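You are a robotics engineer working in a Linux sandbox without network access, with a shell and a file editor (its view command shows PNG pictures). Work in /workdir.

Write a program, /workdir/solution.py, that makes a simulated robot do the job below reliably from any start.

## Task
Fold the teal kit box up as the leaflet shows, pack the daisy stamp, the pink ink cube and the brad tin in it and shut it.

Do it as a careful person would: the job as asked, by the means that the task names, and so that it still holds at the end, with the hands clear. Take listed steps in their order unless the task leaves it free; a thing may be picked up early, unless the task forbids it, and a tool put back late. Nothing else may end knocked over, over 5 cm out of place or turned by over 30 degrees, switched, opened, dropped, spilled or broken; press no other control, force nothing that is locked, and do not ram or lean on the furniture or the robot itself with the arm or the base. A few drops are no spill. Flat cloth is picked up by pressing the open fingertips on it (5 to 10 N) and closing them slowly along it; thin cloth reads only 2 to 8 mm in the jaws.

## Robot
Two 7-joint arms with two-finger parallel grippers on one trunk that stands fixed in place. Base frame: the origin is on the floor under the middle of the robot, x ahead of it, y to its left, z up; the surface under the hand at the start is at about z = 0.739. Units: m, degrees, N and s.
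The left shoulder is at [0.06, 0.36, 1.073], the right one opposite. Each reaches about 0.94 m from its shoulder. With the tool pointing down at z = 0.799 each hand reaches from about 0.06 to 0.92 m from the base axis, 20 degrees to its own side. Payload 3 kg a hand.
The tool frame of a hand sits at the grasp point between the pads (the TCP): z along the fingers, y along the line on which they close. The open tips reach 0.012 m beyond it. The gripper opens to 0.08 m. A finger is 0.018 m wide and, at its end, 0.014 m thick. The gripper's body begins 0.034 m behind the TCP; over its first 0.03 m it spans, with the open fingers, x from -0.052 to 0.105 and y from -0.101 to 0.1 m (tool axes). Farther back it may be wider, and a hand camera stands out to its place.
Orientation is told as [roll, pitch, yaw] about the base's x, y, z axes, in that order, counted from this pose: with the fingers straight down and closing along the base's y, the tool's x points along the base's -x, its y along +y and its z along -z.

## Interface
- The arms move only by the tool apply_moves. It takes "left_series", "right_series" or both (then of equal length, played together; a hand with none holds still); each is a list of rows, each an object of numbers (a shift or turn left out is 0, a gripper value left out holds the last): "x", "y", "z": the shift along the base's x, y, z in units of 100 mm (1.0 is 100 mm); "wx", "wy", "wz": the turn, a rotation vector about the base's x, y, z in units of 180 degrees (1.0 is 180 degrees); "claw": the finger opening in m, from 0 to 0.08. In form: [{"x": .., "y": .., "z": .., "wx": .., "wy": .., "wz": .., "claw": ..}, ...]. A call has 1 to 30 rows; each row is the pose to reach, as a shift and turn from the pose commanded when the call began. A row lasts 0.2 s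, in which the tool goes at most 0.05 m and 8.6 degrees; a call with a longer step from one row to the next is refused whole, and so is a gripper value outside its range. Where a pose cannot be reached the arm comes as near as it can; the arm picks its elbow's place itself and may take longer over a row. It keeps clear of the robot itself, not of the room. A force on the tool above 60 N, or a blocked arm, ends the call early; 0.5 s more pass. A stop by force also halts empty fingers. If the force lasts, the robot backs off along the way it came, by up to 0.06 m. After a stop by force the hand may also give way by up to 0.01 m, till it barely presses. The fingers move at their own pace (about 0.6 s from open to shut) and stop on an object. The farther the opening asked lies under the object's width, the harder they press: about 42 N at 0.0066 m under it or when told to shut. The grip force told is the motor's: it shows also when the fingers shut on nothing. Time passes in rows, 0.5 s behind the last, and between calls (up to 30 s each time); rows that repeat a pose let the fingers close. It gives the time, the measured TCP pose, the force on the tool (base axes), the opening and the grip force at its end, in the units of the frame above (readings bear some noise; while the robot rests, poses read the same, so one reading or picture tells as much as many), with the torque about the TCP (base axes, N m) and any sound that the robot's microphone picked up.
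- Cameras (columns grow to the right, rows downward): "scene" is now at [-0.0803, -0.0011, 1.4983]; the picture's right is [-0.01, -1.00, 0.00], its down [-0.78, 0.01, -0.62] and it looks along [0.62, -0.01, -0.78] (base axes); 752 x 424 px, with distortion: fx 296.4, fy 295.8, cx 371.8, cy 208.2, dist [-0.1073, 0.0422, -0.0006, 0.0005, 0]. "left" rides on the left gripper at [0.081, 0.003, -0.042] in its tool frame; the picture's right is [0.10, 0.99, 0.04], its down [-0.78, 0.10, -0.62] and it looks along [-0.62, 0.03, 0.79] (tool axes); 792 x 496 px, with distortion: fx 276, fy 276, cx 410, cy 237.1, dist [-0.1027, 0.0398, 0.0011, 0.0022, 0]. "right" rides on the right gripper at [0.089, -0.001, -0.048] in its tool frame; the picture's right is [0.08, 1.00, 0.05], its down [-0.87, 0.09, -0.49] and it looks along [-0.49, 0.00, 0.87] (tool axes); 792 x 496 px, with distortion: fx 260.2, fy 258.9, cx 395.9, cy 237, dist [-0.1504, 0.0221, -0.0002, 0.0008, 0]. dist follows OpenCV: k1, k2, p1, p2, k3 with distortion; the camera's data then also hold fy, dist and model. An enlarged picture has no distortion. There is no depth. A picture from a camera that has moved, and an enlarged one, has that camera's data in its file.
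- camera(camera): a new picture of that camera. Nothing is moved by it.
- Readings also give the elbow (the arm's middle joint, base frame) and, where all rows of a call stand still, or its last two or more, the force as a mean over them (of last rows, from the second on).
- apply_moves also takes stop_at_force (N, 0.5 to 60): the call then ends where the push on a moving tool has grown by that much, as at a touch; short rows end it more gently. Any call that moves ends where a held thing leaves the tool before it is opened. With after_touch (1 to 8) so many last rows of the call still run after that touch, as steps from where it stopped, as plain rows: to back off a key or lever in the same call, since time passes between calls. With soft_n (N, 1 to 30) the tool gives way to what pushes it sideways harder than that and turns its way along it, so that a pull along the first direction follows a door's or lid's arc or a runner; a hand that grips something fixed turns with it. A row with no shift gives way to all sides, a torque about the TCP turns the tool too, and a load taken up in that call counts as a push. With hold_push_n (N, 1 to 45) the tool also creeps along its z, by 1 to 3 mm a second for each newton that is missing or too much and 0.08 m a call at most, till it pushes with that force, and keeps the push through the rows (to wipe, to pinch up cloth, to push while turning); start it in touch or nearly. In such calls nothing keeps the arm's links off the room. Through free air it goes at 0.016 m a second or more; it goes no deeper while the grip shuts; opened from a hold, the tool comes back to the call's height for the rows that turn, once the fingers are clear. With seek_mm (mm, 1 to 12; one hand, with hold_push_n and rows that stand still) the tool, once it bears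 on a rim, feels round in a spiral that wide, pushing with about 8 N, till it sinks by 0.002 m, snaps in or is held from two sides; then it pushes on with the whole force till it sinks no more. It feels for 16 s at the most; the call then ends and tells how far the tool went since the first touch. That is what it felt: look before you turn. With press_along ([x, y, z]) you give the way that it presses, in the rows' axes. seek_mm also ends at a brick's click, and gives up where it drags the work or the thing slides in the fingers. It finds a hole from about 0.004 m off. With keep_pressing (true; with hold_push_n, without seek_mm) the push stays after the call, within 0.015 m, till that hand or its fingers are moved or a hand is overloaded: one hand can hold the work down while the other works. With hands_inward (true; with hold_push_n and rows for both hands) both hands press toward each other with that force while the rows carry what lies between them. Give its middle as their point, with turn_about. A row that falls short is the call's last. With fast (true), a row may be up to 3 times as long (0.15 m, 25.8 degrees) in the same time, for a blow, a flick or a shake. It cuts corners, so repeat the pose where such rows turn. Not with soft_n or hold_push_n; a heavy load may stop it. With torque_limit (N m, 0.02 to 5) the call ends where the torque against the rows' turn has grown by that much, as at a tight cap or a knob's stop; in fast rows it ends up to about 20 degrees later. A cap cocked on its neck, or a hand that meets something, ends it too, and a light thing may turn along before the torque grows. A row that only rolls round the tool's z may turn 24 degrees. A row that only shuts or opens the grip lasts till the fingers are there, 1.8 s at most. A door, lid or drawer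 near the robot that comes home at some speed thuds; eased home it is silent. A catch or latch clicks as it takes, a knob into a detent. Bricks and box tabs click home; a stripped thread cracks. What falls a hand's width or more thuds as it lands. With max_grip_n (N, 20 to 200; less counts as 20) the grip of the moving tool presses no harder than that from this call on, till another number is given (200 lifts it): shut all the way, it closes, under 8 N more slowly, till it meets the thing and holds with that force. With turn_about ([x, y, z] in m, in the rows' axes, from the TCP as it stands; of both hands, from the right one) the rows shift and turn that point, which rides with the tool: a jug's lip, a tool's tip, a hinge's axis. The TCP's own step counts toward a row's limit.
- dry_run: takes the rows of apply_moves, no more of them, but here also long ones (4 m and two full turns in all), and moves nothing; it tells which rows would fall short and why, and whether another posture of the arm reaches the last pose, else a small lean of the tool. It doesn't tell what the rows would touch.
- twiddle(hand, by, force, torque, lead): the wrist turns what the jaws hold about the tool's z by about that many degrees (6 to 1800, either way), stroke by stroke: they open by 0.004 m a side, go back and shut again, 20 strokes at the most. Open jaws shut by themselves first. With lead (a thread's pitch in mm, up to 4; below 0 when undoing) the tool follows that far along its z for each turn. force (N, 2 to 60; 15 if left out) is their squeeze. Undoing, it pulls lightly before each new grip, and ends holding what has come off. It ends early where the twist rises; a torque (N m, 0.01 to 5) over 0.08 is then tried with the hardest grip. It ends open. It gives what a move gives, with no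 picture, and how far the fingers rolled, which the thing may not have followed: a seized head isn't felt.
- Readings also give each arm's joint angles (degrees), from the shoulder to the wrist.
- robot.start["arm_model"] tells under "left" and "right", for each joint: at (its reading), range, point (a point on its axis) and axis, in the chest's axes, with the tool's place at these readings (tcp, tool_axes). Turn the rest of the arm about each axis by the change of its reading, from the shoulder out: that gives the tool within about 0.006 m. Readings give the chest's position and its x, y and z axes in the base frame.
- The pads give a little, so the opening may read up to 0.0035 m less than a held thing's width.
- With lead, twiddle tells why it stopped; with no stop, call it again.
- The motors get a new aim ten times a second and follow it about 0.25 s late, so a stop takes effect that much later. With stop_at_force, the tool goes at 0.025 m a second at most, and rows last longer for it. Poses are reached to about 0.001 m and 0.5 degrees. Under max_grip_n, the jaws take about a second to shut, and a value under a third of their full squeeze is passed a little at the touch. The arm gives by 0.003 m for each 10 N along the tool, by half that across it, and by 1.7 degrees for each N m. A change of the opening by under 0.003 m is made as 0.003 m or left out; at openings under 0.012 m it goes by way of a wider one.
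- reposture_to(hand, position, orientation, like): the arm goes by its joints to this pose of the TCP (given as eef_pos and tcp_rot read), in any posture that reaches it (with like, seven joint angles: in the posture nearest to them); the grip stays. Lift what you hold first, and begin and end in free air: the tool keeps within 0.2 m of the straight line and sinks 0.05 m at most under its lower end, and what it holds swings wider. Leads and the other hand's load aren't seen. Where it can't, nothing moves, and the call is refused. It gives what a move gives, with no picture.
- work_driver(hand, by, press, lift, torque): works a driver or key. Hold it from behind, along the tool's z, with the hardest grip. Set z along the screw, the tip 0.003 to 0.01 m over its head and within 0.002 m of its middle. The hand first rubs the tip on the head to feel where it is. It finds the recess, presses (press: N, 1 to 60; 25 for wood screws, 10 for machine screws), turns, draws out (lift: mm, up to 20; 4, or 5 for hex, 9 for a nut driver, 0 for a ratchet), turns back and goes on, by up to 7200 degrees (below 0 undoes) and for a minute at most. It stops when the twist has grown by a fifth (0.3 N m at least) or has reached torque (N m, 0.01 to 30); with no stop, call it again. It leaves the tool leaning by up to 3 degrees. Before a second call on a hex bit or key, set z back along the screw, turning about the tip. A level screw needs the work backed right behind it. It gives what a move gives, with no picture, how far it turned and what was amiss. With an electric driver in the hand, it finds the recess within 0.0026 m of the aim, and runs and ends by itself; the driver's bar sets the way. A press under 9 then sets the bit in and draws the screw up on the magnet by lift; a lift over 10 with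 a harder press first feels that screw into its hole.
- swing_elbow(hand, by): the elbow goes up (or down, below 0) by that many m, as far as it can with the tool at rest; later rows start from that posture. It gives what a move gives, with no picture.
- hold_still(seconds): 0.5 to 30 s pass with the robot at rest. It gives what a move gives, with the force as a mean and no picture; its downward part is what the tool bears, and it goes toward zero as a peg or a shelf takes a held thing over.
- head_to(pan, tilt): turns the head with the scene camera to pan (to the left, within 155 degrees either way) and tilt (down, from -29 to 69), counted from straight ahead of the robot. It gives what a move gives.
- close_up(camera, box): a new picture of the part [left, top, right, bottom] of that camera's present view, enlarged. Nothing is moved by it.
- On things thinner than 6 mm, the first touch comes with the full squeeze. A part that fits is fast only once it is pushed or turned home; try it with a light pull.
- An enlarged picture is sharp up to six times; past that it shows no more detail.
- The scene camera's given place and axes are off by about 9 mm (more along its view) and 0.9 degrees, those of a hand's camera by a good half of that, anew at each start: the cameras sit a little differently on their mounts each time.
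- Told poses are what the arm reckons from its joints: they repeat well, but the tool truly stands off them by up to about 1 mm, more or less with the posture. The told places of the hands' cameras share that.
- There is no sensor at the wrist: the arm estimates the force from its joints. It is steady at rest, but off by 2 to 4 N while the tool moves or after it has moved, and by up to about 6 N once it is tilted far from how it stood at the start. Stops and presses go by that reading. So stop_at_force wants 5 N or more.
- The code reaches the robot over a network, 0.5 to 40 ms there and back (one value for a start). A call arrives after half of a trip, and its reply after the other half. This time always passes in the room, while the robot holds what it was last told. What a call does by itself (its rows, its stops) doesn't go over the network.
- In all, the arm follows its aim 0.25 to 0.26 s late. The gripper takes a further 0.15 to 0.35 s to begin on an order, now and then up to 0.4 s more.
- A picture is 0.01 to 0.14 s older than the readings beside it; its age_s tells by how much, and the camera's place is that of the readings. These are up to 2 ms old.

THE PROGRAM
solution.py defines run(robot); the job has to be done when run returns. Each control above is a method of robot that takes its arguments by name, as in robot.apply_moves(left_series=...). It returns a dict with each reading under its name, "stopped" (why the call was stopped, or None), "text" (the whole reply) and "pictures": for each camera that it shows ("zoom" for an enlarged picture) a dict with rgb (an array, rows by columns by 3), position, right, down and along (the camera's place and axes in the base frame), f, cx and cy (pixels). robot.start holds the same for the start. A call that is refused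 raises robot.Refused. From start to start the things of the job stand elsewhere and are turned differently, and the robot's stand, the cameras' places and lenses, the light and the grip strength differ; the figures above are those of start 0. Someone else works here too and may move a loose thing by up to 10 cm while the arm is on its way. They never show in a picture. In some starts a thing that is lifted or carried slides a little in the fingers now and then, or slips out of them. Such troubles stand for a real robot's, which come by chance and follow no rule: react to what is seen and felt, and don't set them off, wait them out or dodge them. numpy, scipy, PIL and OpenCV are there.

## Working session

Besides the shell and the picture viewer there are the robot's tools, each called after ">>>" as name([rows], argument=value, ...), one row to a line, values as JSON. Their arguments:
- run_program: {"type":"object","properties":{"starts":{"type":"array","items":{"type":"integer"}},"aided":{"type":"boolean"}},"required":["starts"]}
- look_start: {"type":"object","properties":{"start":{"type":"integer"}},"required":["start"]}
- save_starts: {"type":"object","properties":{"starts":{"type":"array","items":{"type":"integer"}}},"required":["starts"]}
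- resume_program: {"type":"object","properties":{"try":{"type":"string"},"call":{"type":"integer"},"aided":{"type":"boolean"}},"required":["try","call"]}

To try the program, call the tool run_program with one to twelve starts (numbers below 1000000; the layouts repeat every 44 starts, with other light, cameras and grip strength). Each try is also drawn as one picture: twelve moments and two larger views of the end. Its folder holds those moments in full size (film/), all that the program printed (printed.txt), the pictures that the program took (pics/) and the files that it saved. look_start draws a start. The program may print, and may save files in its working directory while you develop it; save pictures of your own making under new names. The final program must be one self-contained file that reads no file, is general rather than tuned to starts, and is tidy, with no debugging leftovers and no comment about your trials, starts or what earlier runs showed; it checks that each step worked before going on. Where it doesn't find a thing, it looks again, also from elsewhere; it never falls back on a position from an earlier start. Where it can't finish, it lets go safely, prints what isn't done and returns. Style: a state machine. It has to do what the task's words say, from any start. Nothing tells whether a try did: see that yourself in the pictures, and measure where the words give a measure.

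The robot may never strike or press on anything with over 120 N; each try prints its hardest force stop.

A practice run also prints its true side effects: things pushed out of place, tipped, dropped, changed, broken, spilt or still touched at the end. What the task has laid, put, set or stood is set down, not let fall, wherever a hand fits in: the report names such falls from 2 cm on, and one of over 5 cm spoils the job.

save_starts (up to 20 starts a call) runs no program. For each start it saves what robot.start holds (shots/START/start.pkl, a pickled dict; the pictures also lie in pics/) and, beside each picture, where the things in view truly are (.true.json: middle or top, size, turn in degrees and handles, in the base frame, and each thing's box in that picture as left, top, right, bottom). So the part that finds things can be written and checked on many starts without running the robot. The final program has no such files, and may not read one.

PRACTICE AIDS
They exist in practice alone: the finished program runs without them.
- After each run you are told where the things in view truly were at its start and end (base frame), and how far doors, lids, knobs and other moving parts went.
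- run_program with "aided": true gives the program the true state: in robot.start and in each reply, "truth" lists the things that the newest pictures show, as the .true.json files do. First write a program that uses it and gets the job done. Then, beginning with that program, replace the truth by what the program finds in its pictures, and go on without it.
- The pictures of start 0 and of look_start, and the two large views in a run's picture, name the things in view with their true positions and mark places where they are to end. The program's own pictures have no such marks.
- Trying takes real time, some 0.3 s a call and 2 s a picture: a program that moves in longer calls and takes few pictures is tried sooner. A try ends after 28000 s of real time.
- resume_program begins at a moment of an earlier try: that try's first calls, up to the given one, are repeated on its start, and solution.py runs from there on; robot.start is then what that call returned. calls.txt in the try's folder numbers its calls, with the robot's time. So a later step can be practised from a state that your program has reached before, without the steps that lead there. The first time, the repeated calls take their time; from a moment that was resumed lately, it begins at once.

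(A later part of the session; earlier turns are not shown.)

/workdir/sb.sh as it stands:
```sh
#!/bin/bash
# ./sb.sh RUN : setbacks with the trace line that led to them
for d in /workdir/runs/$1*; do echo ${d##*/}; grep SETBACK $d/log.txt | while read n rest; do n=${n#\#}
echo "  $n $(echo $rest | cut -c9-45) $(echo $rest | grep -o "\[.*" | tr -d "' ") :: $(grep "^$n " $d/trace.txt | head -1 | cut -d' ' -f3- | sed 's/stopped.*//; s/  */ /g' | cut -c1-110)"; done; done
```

```bash
cd /workdir; cp -r src bak/src055; wc -l src/*; ./sb.sh 055 | cut -c1-220 | head -80
```

```text
  104 src/a_base.py
   90 src/b_card.py
  250 src/c_arms.py
  234 src/d_vision.py
  138 src/e_room.py
   61 src/f_goods.py
  253 src/g_bench.py
  275 src/h_job.py
  116 src/i_pack.py
   69 src/j_run.py
 1590 total
055_start1089
055_start116619
055_start210357
055_start32024
055_start377630
  75 stopped in row 18 (right hand): the f [raise_side:1247,slide_blank:1087,steer:1103] ::  L(-30.8,-80.5,16.2)F(1,1,2)g0 R(70.0,84.0,15.6)F(3,1,2)g0 | box(12,5,24) 
  95 stopped in row 23 (right hand): the f [raise_side:1247,slide_blank:1087,steer:1103] ::  L(-52.4,-71.6,16.6)F(2,-0,1)g0 R(97.7,48.4,15.9)F(1,0,-0)g10 | box(20,-10,24) 
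  115 stopped in row 11 (right hand): the f [raise_side:1247,slide_blank:1087,steer:1103] ::  L(-90.0,-8.6,16.2)F(1,1,1)g0 R(100.6,20.1,15.8)F(3,-2,1)g10 | box(6,5,9) 
  234 the blank would not slide into place  [raise_side:1247,slide_blank:1089] ::  L(-319.9,114.2,240.2)F(2,-0,2)g80 R(329.8,-0.6,239.2)F(1,-2,-1)g80 | 
  350 the blank would not slide into place  [raise_side:1247,slide_blank:1089] ::  L(-320.2,114.6,239.5)F(3,0,1)g80 R(329.5,-0.6,239.5)F(1,-0,-1)g80 | 
  519 a pose was out of reach ['lift_front: [lift_front:1283,drag_to:1128,survey:1662] ::  R(102.1,0.1,94.4)F(2,1,-1)g40 | ["right hand out of reach, approached as far as the arm can: row 1 (row 1: th
055_start460932
055_start53532
  97 stopped in row 2 (right hand): the fo [raise_side:1248,crease:1231,hold:989] :: P R(21.4,0.1,16.7)F(-1,1,-1)g60 | 
  251 a pose was out of reach ['lift_front: [lift_front:1283,drag_to:1128,survey:1662] ::  R(101.0,0.2,97.8)F(-2,-3,-1)g40 | ["right hand out of reach, approached as far as the arm can: row 1 (row 1: 
055_start538459
  452 the daisy stamp slipped out of the fi [pack:1514,set_down:1502] ::  L(-52.1,0.3,80.0)F(1,1,2)g0 | 
  475 the daisy stamp slipped out of the fi [pack:1514,set_down:1502] ::  L(-52.8,-0.3,80.4)F(2,1,1)g0 | 
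055_start678447
055_start699753
  56 a pose was out of reach ['raise_side: [raise_side:1247,slide_blank:1087,steer:1103] ::  L(-62.7,-36.3,16.9)F(2,1,9)g0 R(-235.4,48.1,16.2)F(1,-3,10)g0 | box(-152,2,-55) ['left hand out of reach, app
055_start827737
055_start845998
```

```bash
cd /workdir; cat src/a_base.py src/b_card.py src/c_arms.py
```

```text
"""Folds the teal kit box, packs the stamp, the ink cube and the tin in it and shuts it.

Lengths are in mm, angles in degrees. A pose is a pair (position, rotation matrix). The box frame lies on
the table under the middle of the box's floor, with y toward the lid and z up.
"""
import contextlib
import itertools
from collections import Counter, namedtuple
from functools import partial

import cv2
import numpy as np
from scipy.optimize import least_squares
from scipy.spatial.distance import cdist
from scipy.spatial.transform import Rotation

SIDE = {"left": -1, "right": 1}
HAND = {-1: "left", 1: "right"}
UP = np.array([0.0, 0.0, 1.0])


class Setback(Exception):
    """A step did not go as planned; it may be tried again."""


class OutOfReach(Setback):
    """An arm stopped short of a pose without having touched anything."""


# ---------------------------------------------------------------------------------------------- geometry

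def sind(angle):
    return np.sin(np.radians(angle))


def cosd(angle):
    return np.cos(np.radians(angle))


def wrap(angle):
    return (angle + 180) % 360 - 180


def bearing(vector):
    return np.degrees(np.arctan2(vector[1], vector[0]))


def length(vectors):
    return np.linalg.norm(vectors, axis=-1)


def unit(vectors):
    return vectors / np.maximum(length(vectors), 1e-9)[..., None]


def dot(a, b):
    return (a * b).sum(-1)


def turn(vector):
    return Rotation.from_rotvec(np.radians(vector)).as_matrix()


def turn_vector(matrix):
    return np.degrees(Rotation.from_matrix(matrix).as_rotvec())


def rx(angle):
    return turn([angle, 0, 0])


def ry(angle):
    return turn([0, angle, 0])


def rz(angle):
    return turn([0, 0, angle])


def heading(angle):
    return np.array([cosd(angle), sind(angle), 0.0])


def flat(points):
    """Spots on the table as complex numbers."""
    return np.asarray(points)[..., :2] @ [1, 1j]


def inside_by(spots, borders):
    """How far the spots lie inside all the borders, each given by its outward bearing and its distance."""
    return np.min([far - (spots * np.exp(-1j * np.radians(way))).real for way, far in borders], 0)


def around(corners, spacing):
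    """Points along a closed polygon."""
    corners = np.asarray(corners, float)
    return np.concatenate([np.linspace(a, b, int(length(b - a) / spacing) + 1, endpoint=False)
                           for a, b in zip(corners, np.roll(corners, -1, 0))])


def mirrored(half):
    return half + [(-x, y) for x, y in half[::-1]]


# ---------------------------------------------------------------------------------------------- the card

Panel = namedtuple("Panel", "parent hinge axis outline cut")
HALF_CARD = 1.5
BACK_HINGE = np.array([0, 71.6, HALF_CARD])
WALL, LID = 48.9, 133.0
FRONT_Y, RIM = -68.3, 52.0


def cutting_pattern():
    """The panels as the blank lies flat; cut lists the edges that show the brown core of the card."""
    panels = {
        "floor": Panel(None, None, None, mirrored([(86.5, -71.6), (86.5, 71.6)]), ()),
        "front": Panel("floor", (0, -71.6), (-1, 0), mirrored([(86.4, -120.7), (86.4, -71.6)]), ()),
        "top": Panel("front", (0, -120.7), (-1, 0), mirrored([(84.4, -127.4), (84.4, -120.7)]), ()),
        "inner": Panel("top", (0, -127.4), (-1, 0), mirrored([(81.8, -175), (84.2, -127.4)]), ()),
        "back": Panel("floor", (0, 71.6), (1, 0), mirrored([(86.4, 71.6), (86.4, 120.5)]), ()),
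        "lid": Panel("back", (0, 120.5), (1, 0), mirrored([(82, 120.5), (82, 253.5)]), ()),
        "flap": Panel("lid", (0, 253.5), (1, 0), mirrored([(76.8, 253.5), (64.5, 293.3)]), (1,)),
    }
    wing = [(81.8, 127), (95.5, 132.2), (106, 142.7), (122.2, 171), (122.2, 229.8), (81.8, 247)]
    ear = [(89.8, 68.2), (133.2, 68.2), (133.2, 105), (122.4, 124.6), (89.8, 124.6)]
    side = [(86.5, -68.2), (135.5, -68.2), (135.5, 68.2), (86.5, 68.2)]
    tab = [(30, -175), (33.3, -178), (63.5, -178), (67, -175)]
    for hand, s in SIDE.items():
        panels[f"{hand} side"] = Panel("floor", (s * 86.5, 0), (0, -s), np.multiply(side, (s, 1)), (1,))
        panels[f"{hand} wing"] = Panel("lid", (s * 81.8, 0), (0, -s), np.multiply(wing, (s, 1)), (3,))
        panels[f"{hand} tab"] = Panel("inner", (0, -175), (-1, 0), np.multiply(tab, (s, 1)), ())
        for end, e in (("front", -1), ("back", 1)):
            panels[f"{hand} {end} ear"] = Panel(f"{hand} side", (0, e * 68.2), (e, 0), np.multiply(ear, (s, e)), (1,))
    return {name: panel._replace(outline=np.c_[panel.outline, np.zeros(len(panel.outline))])
            for name, panel in panels.items()}


PANELS = cutting_pattern()
FRONT_EARS, BACK_EARS = ("left front ear", "right front ear"), ("left back ear", "right back ear")
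REAR = ("back", "lid")


def flat_blank(x, y, z, yaw):
    """A state of the box: its place, whether the tray is tipped back onto the lid, and each crease's angle."""
    return {"x": x, "y": y, "z": z, "yaw": yaw, "tipped": False, **dict.fromkeys(PANELS, 0.0)}


def box_frame(box):
    return np.array([box["x"], box["y"], box["z"]]), rz(box["yaw"])


def compose(outer, inner):
    return outer[0] + outer[1] @ inner[0], outer[1] @ inner[1]


def pivot(point, matrix):
    """The motion that turns by the matrix about the point."""
    return point - matrix @ point, matrix


def panel_frames(box):
    floor = compose(box_frame(box), pivot(BACK_HINGE, rx(-box["back"] * box["tipped"])))
    frames = {"floor": compose(floor, (HALF_CARD * UP, np.eye(3)))}
    hinged = [(name, panel) for name, panel in PANELS.items() if panel.parent]
    bends = turn([np.append(panel.axis, 0) * box[name] for name, panel in hinged])
    for (name, panel), bend in zip(hinged, bends):
        frames[name] = compose(frames[panel.parent], pivot(np.append(panel.hinge, 0), bend))
    return frames


def panel_corners(box):
    return [PANELS[name].outline @ axes.T + origin for name, (origin, axes) in panel_frames(box).items()]


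def edge_normals(outline):
    normals = unit(np.cross(np.roll(outline, -1, 0) - outline, UP))
    return normals * np.sign(dot(normals, outline - outline.mean(0)))[:, None]


def first_hit(frames, eye, rays):
    """How far each unit ray from the eye goes before it meets a face of the card."""
    nearest = np.full(len(rays), np.inf)
    for name, (origin, axes) in frames.items():
        outline = PANELS[name].outline
        normals = edge_normals(outline)
        start, ways = (eye - origin) @ axes, rays @ axes
        for face in (-HALF_CARD, HALF_CARD):
            far = (face - start[2]) / (ways[:, 2] + 1e-12)
            inside = ((start + ways * far[:, None]) @ normals.T <= dot(normals, outline)).all(1)
            nearest = np.where(inside & (far > 0), np.minimum(nearest, far), nearest)
    return nearest


# ---------------------------------------------------------------------------------------------- the arms

FINGER, TIP = 14.0, 12.0
TOOL_AT_ZERO = np.diag([-1.0, 1.0, -1.0])
GIVE_PER_NEWTON = 0.33
ELBOW_ROOM = 270, 690  # The arms stay inside this border until the table's end has been seen.


def tool(camera, lean=0.0):
    """Fingers down, the hand's camera toward the given bearing; a positive lean tips the hand toward it."""
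    return rz(camera) @ ry(lean) @ np.diag([1.0, -1.0, -1.0])


def put(point, axes, on_tool=(0, 0, TIP)):
    """The pose that puts a point of the tool, by default the middle of the tips, at the given point."""
    return np.asarray(point, float) - axes @ np.asarray(on_tool, float), axes


def put_corner(point, axes, toward):
    """The same for the centre of that rounded corner of the tips, 4 mm in radius, which leads the given way."""
    return put(point, axes, (4.75 * np.sign(axes[:, 0] @ toward), 0, TIP - 4))


def put_back(point, axes, toward, gap=0.0):
    """The same for the outer edge of that fingertip which leads the given way."""
    return put(point, axes, (0, (gap / 2 + FINGER) * np.sign(axes[:, 1] @ toward), TIP))


def shifted(pose, shift):
    return pose[0] + shift, pose[1]


def between(a, b, share):
    return a[0] + (b[0] - a[0]) * share, turn(turn_vector(b[1] @ a[1].T) * share) @ a[1]


def signed_angle(a, b, axis):
    return np.degrees(np.arctan2(dot(np.cross(a, b), axis), dot(a, b)))


class Arms:
    """Moves the hands along poses in the base frame and keeps the latest readings."""

    def __init__(self, robot):
        self.robot = robot
        self.reading = robot.start
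        self.clicks = 0
        self.aim = {hand: self.pose(hand) for hand in SIDE}
        self.unsure, self.pushing, self.swept = set(), {}, {}
        self.wall, self.shyness, self.swing = ELBOW_ROOM, 0, 30
        model, chest = robot.start["arm_model"], np.array(robot.start["chest position"])
        self.shoulder = {hand: 1000 * (chest + model[hand]["point"][0]) for hand in SIDE}
        self.limits = {hand: np.array(model[hand]["range"]) for hand in SIDE}

    def call(self, control, **arguments):
        try:
            reply = getattr(self.robot, control)(**arguments)
        except self.robot.Refused as refusal:
            raise Setback(f"{control} was refused: {refusal}") from refusal
        if "left_eef_pos" in reply:
            self.reading = reply
        self.clicks += sum(line.count("click") for line in reply["text"].splitlines() if "heard" in line)
        if "other arm" in reply["text"] or "robot's body" in reply["text"]:
            self.swing = min(self.swing + 12, 54)
        if "blocked" in (reply["stopped"] or ""):
            self.shyness = min(self.shyness + 30, 60)
        return reply

    def off_wall(self, points):
        return inside_by(flat(points), [self.wall]) - self.shyness

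    def pose(self, hand):
        axes = Rotation.from_euler("xyz", self.reading[f"{hand}_tcp_rot"], degrees=True).as_matrix()
        return 1000 * np.array(self.reading[f"{hand}_eef_pos"]), axes @ TOOL_AT_ZERO

    def force(self, hand):
        return np.array(self.reading[f"{hand}_ft_force"])

    def gap(self, hand):
        return 1000 * self.reading[f"{hand}_finger_gap"]

    def wait(self, seconds):
        """Rests; a hand that has had to give way meanwhile takes up its push again."""
        if self.call("hold_still", seconds=seconds)["stopped"]:
            self.restart(SIDE)
            for hand, force in list(self.pushing.items()):
                self.press(hand, force, rows=5)

    def restart(self, hands):
        for hand in hands:
            self.aim[hand] = self.pose(hand)
            self.unsure.add(hand)

    def play(self, series, **options):
        """One call of rows. Returns why it ended early, if it did; the aims then restart from the readings."""
        reply = self.call("apply_moves", **{f"{hand}_series": rows for hand, rows in series.items()}, **options)
        self.pushing = {hand: force for hand, force in self.pushing.items() if hand not in series}
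        why = reply["stopped"] or ("a pose was out of reach" if "short by" in reply["text"] else None)
        if why:
            self.restart(SIDE if reply["stopped"] else series)
        return why

    def rows(self, paths, step, swing):
        """Cuts the paths into equally many rows of at most step mm and swing degrees."""
        count = max(map(len, paths.values()), default=0)
        paths = {hand: [self.aim[hand], *path, *path[-1:] * (count - len(path))] for hand, path in paths.items()}
        rows = {hand: [] for hand in paths}
        for i in range(count):
            legs = [path[i:i + 2] for path in paths.values()]
            parts = max(max(length(b[0] - a[0]) / step, length(turn_vector(b[1] @ a[1].T)) / swing) for a, b in legs)
            for hand, (a, b) in zip(paths, legs):
                rows[hand] += [between(a, b, share) for share in np.linspace(0, 1, int(parts) + 2)[1:]]
        return rows

    def row(self, hand, pose, gap):
        place, axes = self.aim[hand]
        values = np.r_[(pose[0] - place) / 100, turn_vector(pose[1] @ axes.T) / 180]
        row = dict(zip(("x", "y", "z", "wx", "wy", "wz"), values.tolist()))
        return row if gap is None else {**row, "claw": gap / 1000}

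    def move(self, paths, gaps=None, step=40, swing=8, guard=None):
        """Follows the paths. With a guard in newtons it tells whether a touch ended them; other stops raise."""
        paths = {hand: path if isinstance(path, list) else [path] for hand, path in paths.items()}
        for hand in self.unsure & set(paths):
            if length(self.force(hand)) < 6:
                self.aim[hand] = self.pose(hand)
                self.unsure.discard(hand)
        rows = self.rows(paths, step, swing)
        options = {"stop_at_force": guard} if guard else {}
        while any(rows.values()):
            why = self.play({hand: [self.row(hand, pose, (gaps or {}).get(hand)) for pose in poses[:30]]
                             for hand, poses in rows.items()}, **options)
            done = 30
            if why is None:
                self.aim.update({hand: poses[:30][-1] for hand, poses in rows.items()})
            elif "left the tool" in why:
                hand = max(rows, key=lambda h: length(rows[h][:30][-1][0] - rows[h][0][0]))
                done = int(np.argmin([length(pose[0] - self.aim[hand][0]) for pose in rows[hand][:30]]))
            elif "reach" in why:
                raise OutOfReach(why)
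            elif guard:
                return True
            else:
                raise Setback(why)
            rows = {hand: poses[done:] for hand, poses in rows.items()}
            if why:
                rows = self.rows(rows, step, swing)
        return False

    def lower(self, hand, pose):
        """Sinks slowly to the pose, or until it is stopped twice at one height. Returns how far it stays above."""
        for _ in range(6):
            before = self.pose(hand)[0][2]
            if not self.move({hand: pose}, step=2.5, guard=11) or self.pose(hand)[0][2] > before - 2:
                break
        return self.pose(hand)[0][2] - pose[0][2]

    def grip(self, hand, gap, force=200):
        for _ in range(2):
            if not self.play({hand: [{"claw": gap / 1000}] * 2}, max_grip_n=force):
                break

    def press(self, hand, force, gap=None, rows=3, keep=True):
        """Lets the hand sink until it bears down with the force."""
        row = {} if gap is None else {"claw": gap / 1000}
        why = self.play({hand: [row] * rows}, hold_push_n=force, keep_pressing=keep, press_along=[0, 0, -1])
        if why and "left the tool" not in why:
            raise Setback(why)
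        place = np.append(self.aim[hand][0][:2], self.pose(hand)[0][2] - GIVE_PER_NEWTON * force)
        self.aim[hand] = place, self.aim[hand][1]
        self.unsure.add(hand)
        if keep:
            self.pushing[hand] = force

    def postures(self, hand, pose):
        """Joint angles that reach the pose, their merits, and for each the middles of the wrist's housings.

        A good posture has room to the joints' limits, to the wall and to where the other arm is going to work.
        """
        s, (low, high), (place, axes) = SIDE[hand], self.limits[hand].T, pose
        roll, down = np.arange(low[6], high[6], 0.25), axes[:, 2]
        offset = np.outer(sind(s * roll), axes[:, 1]) - np.outer(cosd(roll), axes[:, 0])
        centre, hinge = place - 207 * down - 88 * offset, np.cross(offset, down)
        upper, fore = np.hypot(316, 82.5), np.hypot(384, 82.5)
        wrist, far = unit(centre - self.shoulder[hand]), length(centre - self.shoulder[hand])
        with np.errstate(invalid="ignore"):
            at_shoulder = np.arccos((upper**2 + far**2 - fore**2) / (2 * upper * far)) + np.arctan2(82.5, 316)
            at_wrist = np.arccos((fore**2 + far**2 - upper**2) / (2 * fore * far)) + np.arctan2(82.5, 384)
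            spread = np.arccos(np.cos(at_wrist) / np.hypot(wrist @ down, dot(wrist, offset)))
        found = []
        for branch, forward in itertools.product((1, -1), (1, -1)):
            bend = np.arctan2(wrist @ down, dot(wrist, offset)) + branch * spread
            forearm = np.cos(bend)[:, None] * offset + np.sin(bend)[:, None] * down
            elbow = unit(np.cross(wrist, forearm))
            arm = np.cos(at_shoulder)[:, None] * wrist + np.sin(at_shoulder)[:, None] * np.cross(wrist, elbow)
            pan, top = bearing(forward * arm.T), self.shoulder[hand] + 316 * arm
            bulges = [top, *(top - 82.5 * np.cross(arm, elbow) + k * elbow for k in (-65, 65))]
            found.append(np.c_[s * pan, forward * np.degrees(np.arccos(np.clip(arm[:, 2], -1, 1))),
                               s * signed_angle(np.c_[-sind(pan), cosd(pan), 0 * pan], elbow, arm),
                               np.degrees(at_shoulder + at_wrist),
                               s * signed_angle(elbow, hinge, forearm),
                               wrap(17 - np.degrees(bend)) + 73, roll,
                               s * signed_angle(unit(np.cross(UP, wrist)), elbow, wrist) - (far - 580).clip(0) / 8,
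                               self.off_wall(bulges).min(0) - 60,
                               centre, centre + 88 * offset, centre + 80 * s * hinge,
                               centre + 70 * s * hinge - 150 * forearm])
        found = np.concatenate(found)
        found = found[np.isfinite(found).all(1)]
        found = found[np.abs(found[:, 4]) < 120]
        if not len(found):
            return np.array([self.reading[f"{hand}_joint angles"]]), np.array([-np.inf]), np.zeros((1, 4, 3))
        joints, swing, off_wall, housings = found[:, :7], found[:, 7], found[:, 8], found[:, 9:].reshape(-1, 4, 3)
        room = np.c_[joints - low, high - joints, joints[:, 3] - 30].min(1)
        awkward = np.abs(swing - self.swing) + (75 - off_wall).clip(0) + 3 * (55 - off_wall).clip(0)
        if HAND[-s] in self.swept:
            off_arm = cdist(housings.reshape(-1, 3), self.swept[HAND[-s]]).reshape(len(found), -1).min(1)
            awkward += 1.5 * (135 - off_arm).clip(0, 70)
        return joints, np.minimum(room, 20) - 3 * (4 - room).clip(0) - awkward / 3, housings

    def best_posture(self, hand, poses, within=np.inf):
        """That posture for the first pose which stays best along the others: its merit, joints and wrist's way."""
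        choices, merit, housings = self.postures(hand, poses[0])
        merit -= (length(choices - self.reading[f"{hand}_joint angles"]) - within).clip(0)
        joints, ways = choices, [housings]
        for (a, b), share in itertools.product(zip(poses, poses[1:]), (1 / 3, 2 / 3, 1)):
            options, merits, housings = self.postures(hand, between(a, b, share))
            steps = cdist(joints, options)
            joints = options[steps.argmin(1)]
            ways.append(housings[steps.argmin(1)])
            merit = np.minimum(merit, merits[steps.argmin(1)] - (steps.min(1) - 60).clip(0))
        return merit.max(), choices[merit.argmax()], np.concatenate(ways, 1)[merit.argmax()]

    def reserve(self, hand, poses, within=np.inf):
        """Notes the room that the wrist needs for the poses, for the other arm to keep out of. Returns the joints."""
        _, joints, self.swept[hand] = self.best_posture(hand, poses, within)
        return joints

    def take_posture(self, hand, pose, work=(), within=np.inf):
        """Goes to the pose by the joints, turning them within a limit, to a posture that suits the work to come."""
        like = self.reserve(hand, [pose, *work], within)
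        angles = Rotation.from_matrix(pose[1] @ TOOL_AT_ZERO).as_euler("xyz", degrees=True)
        reply = self.call("reposture_to", hand=hand, position=(pose[0] / 1000).tolist(),
                          orientation=angles.tolist(), like=like.tolist())
        self.unsure.discard(hand)
        self.pushing.pop(hand, None)
        self.aim[hand] = self.pose(hand) if reply["stopped"] else pose
        if reply["stopped"]:
            raise Setback(reply["stopped"])
```

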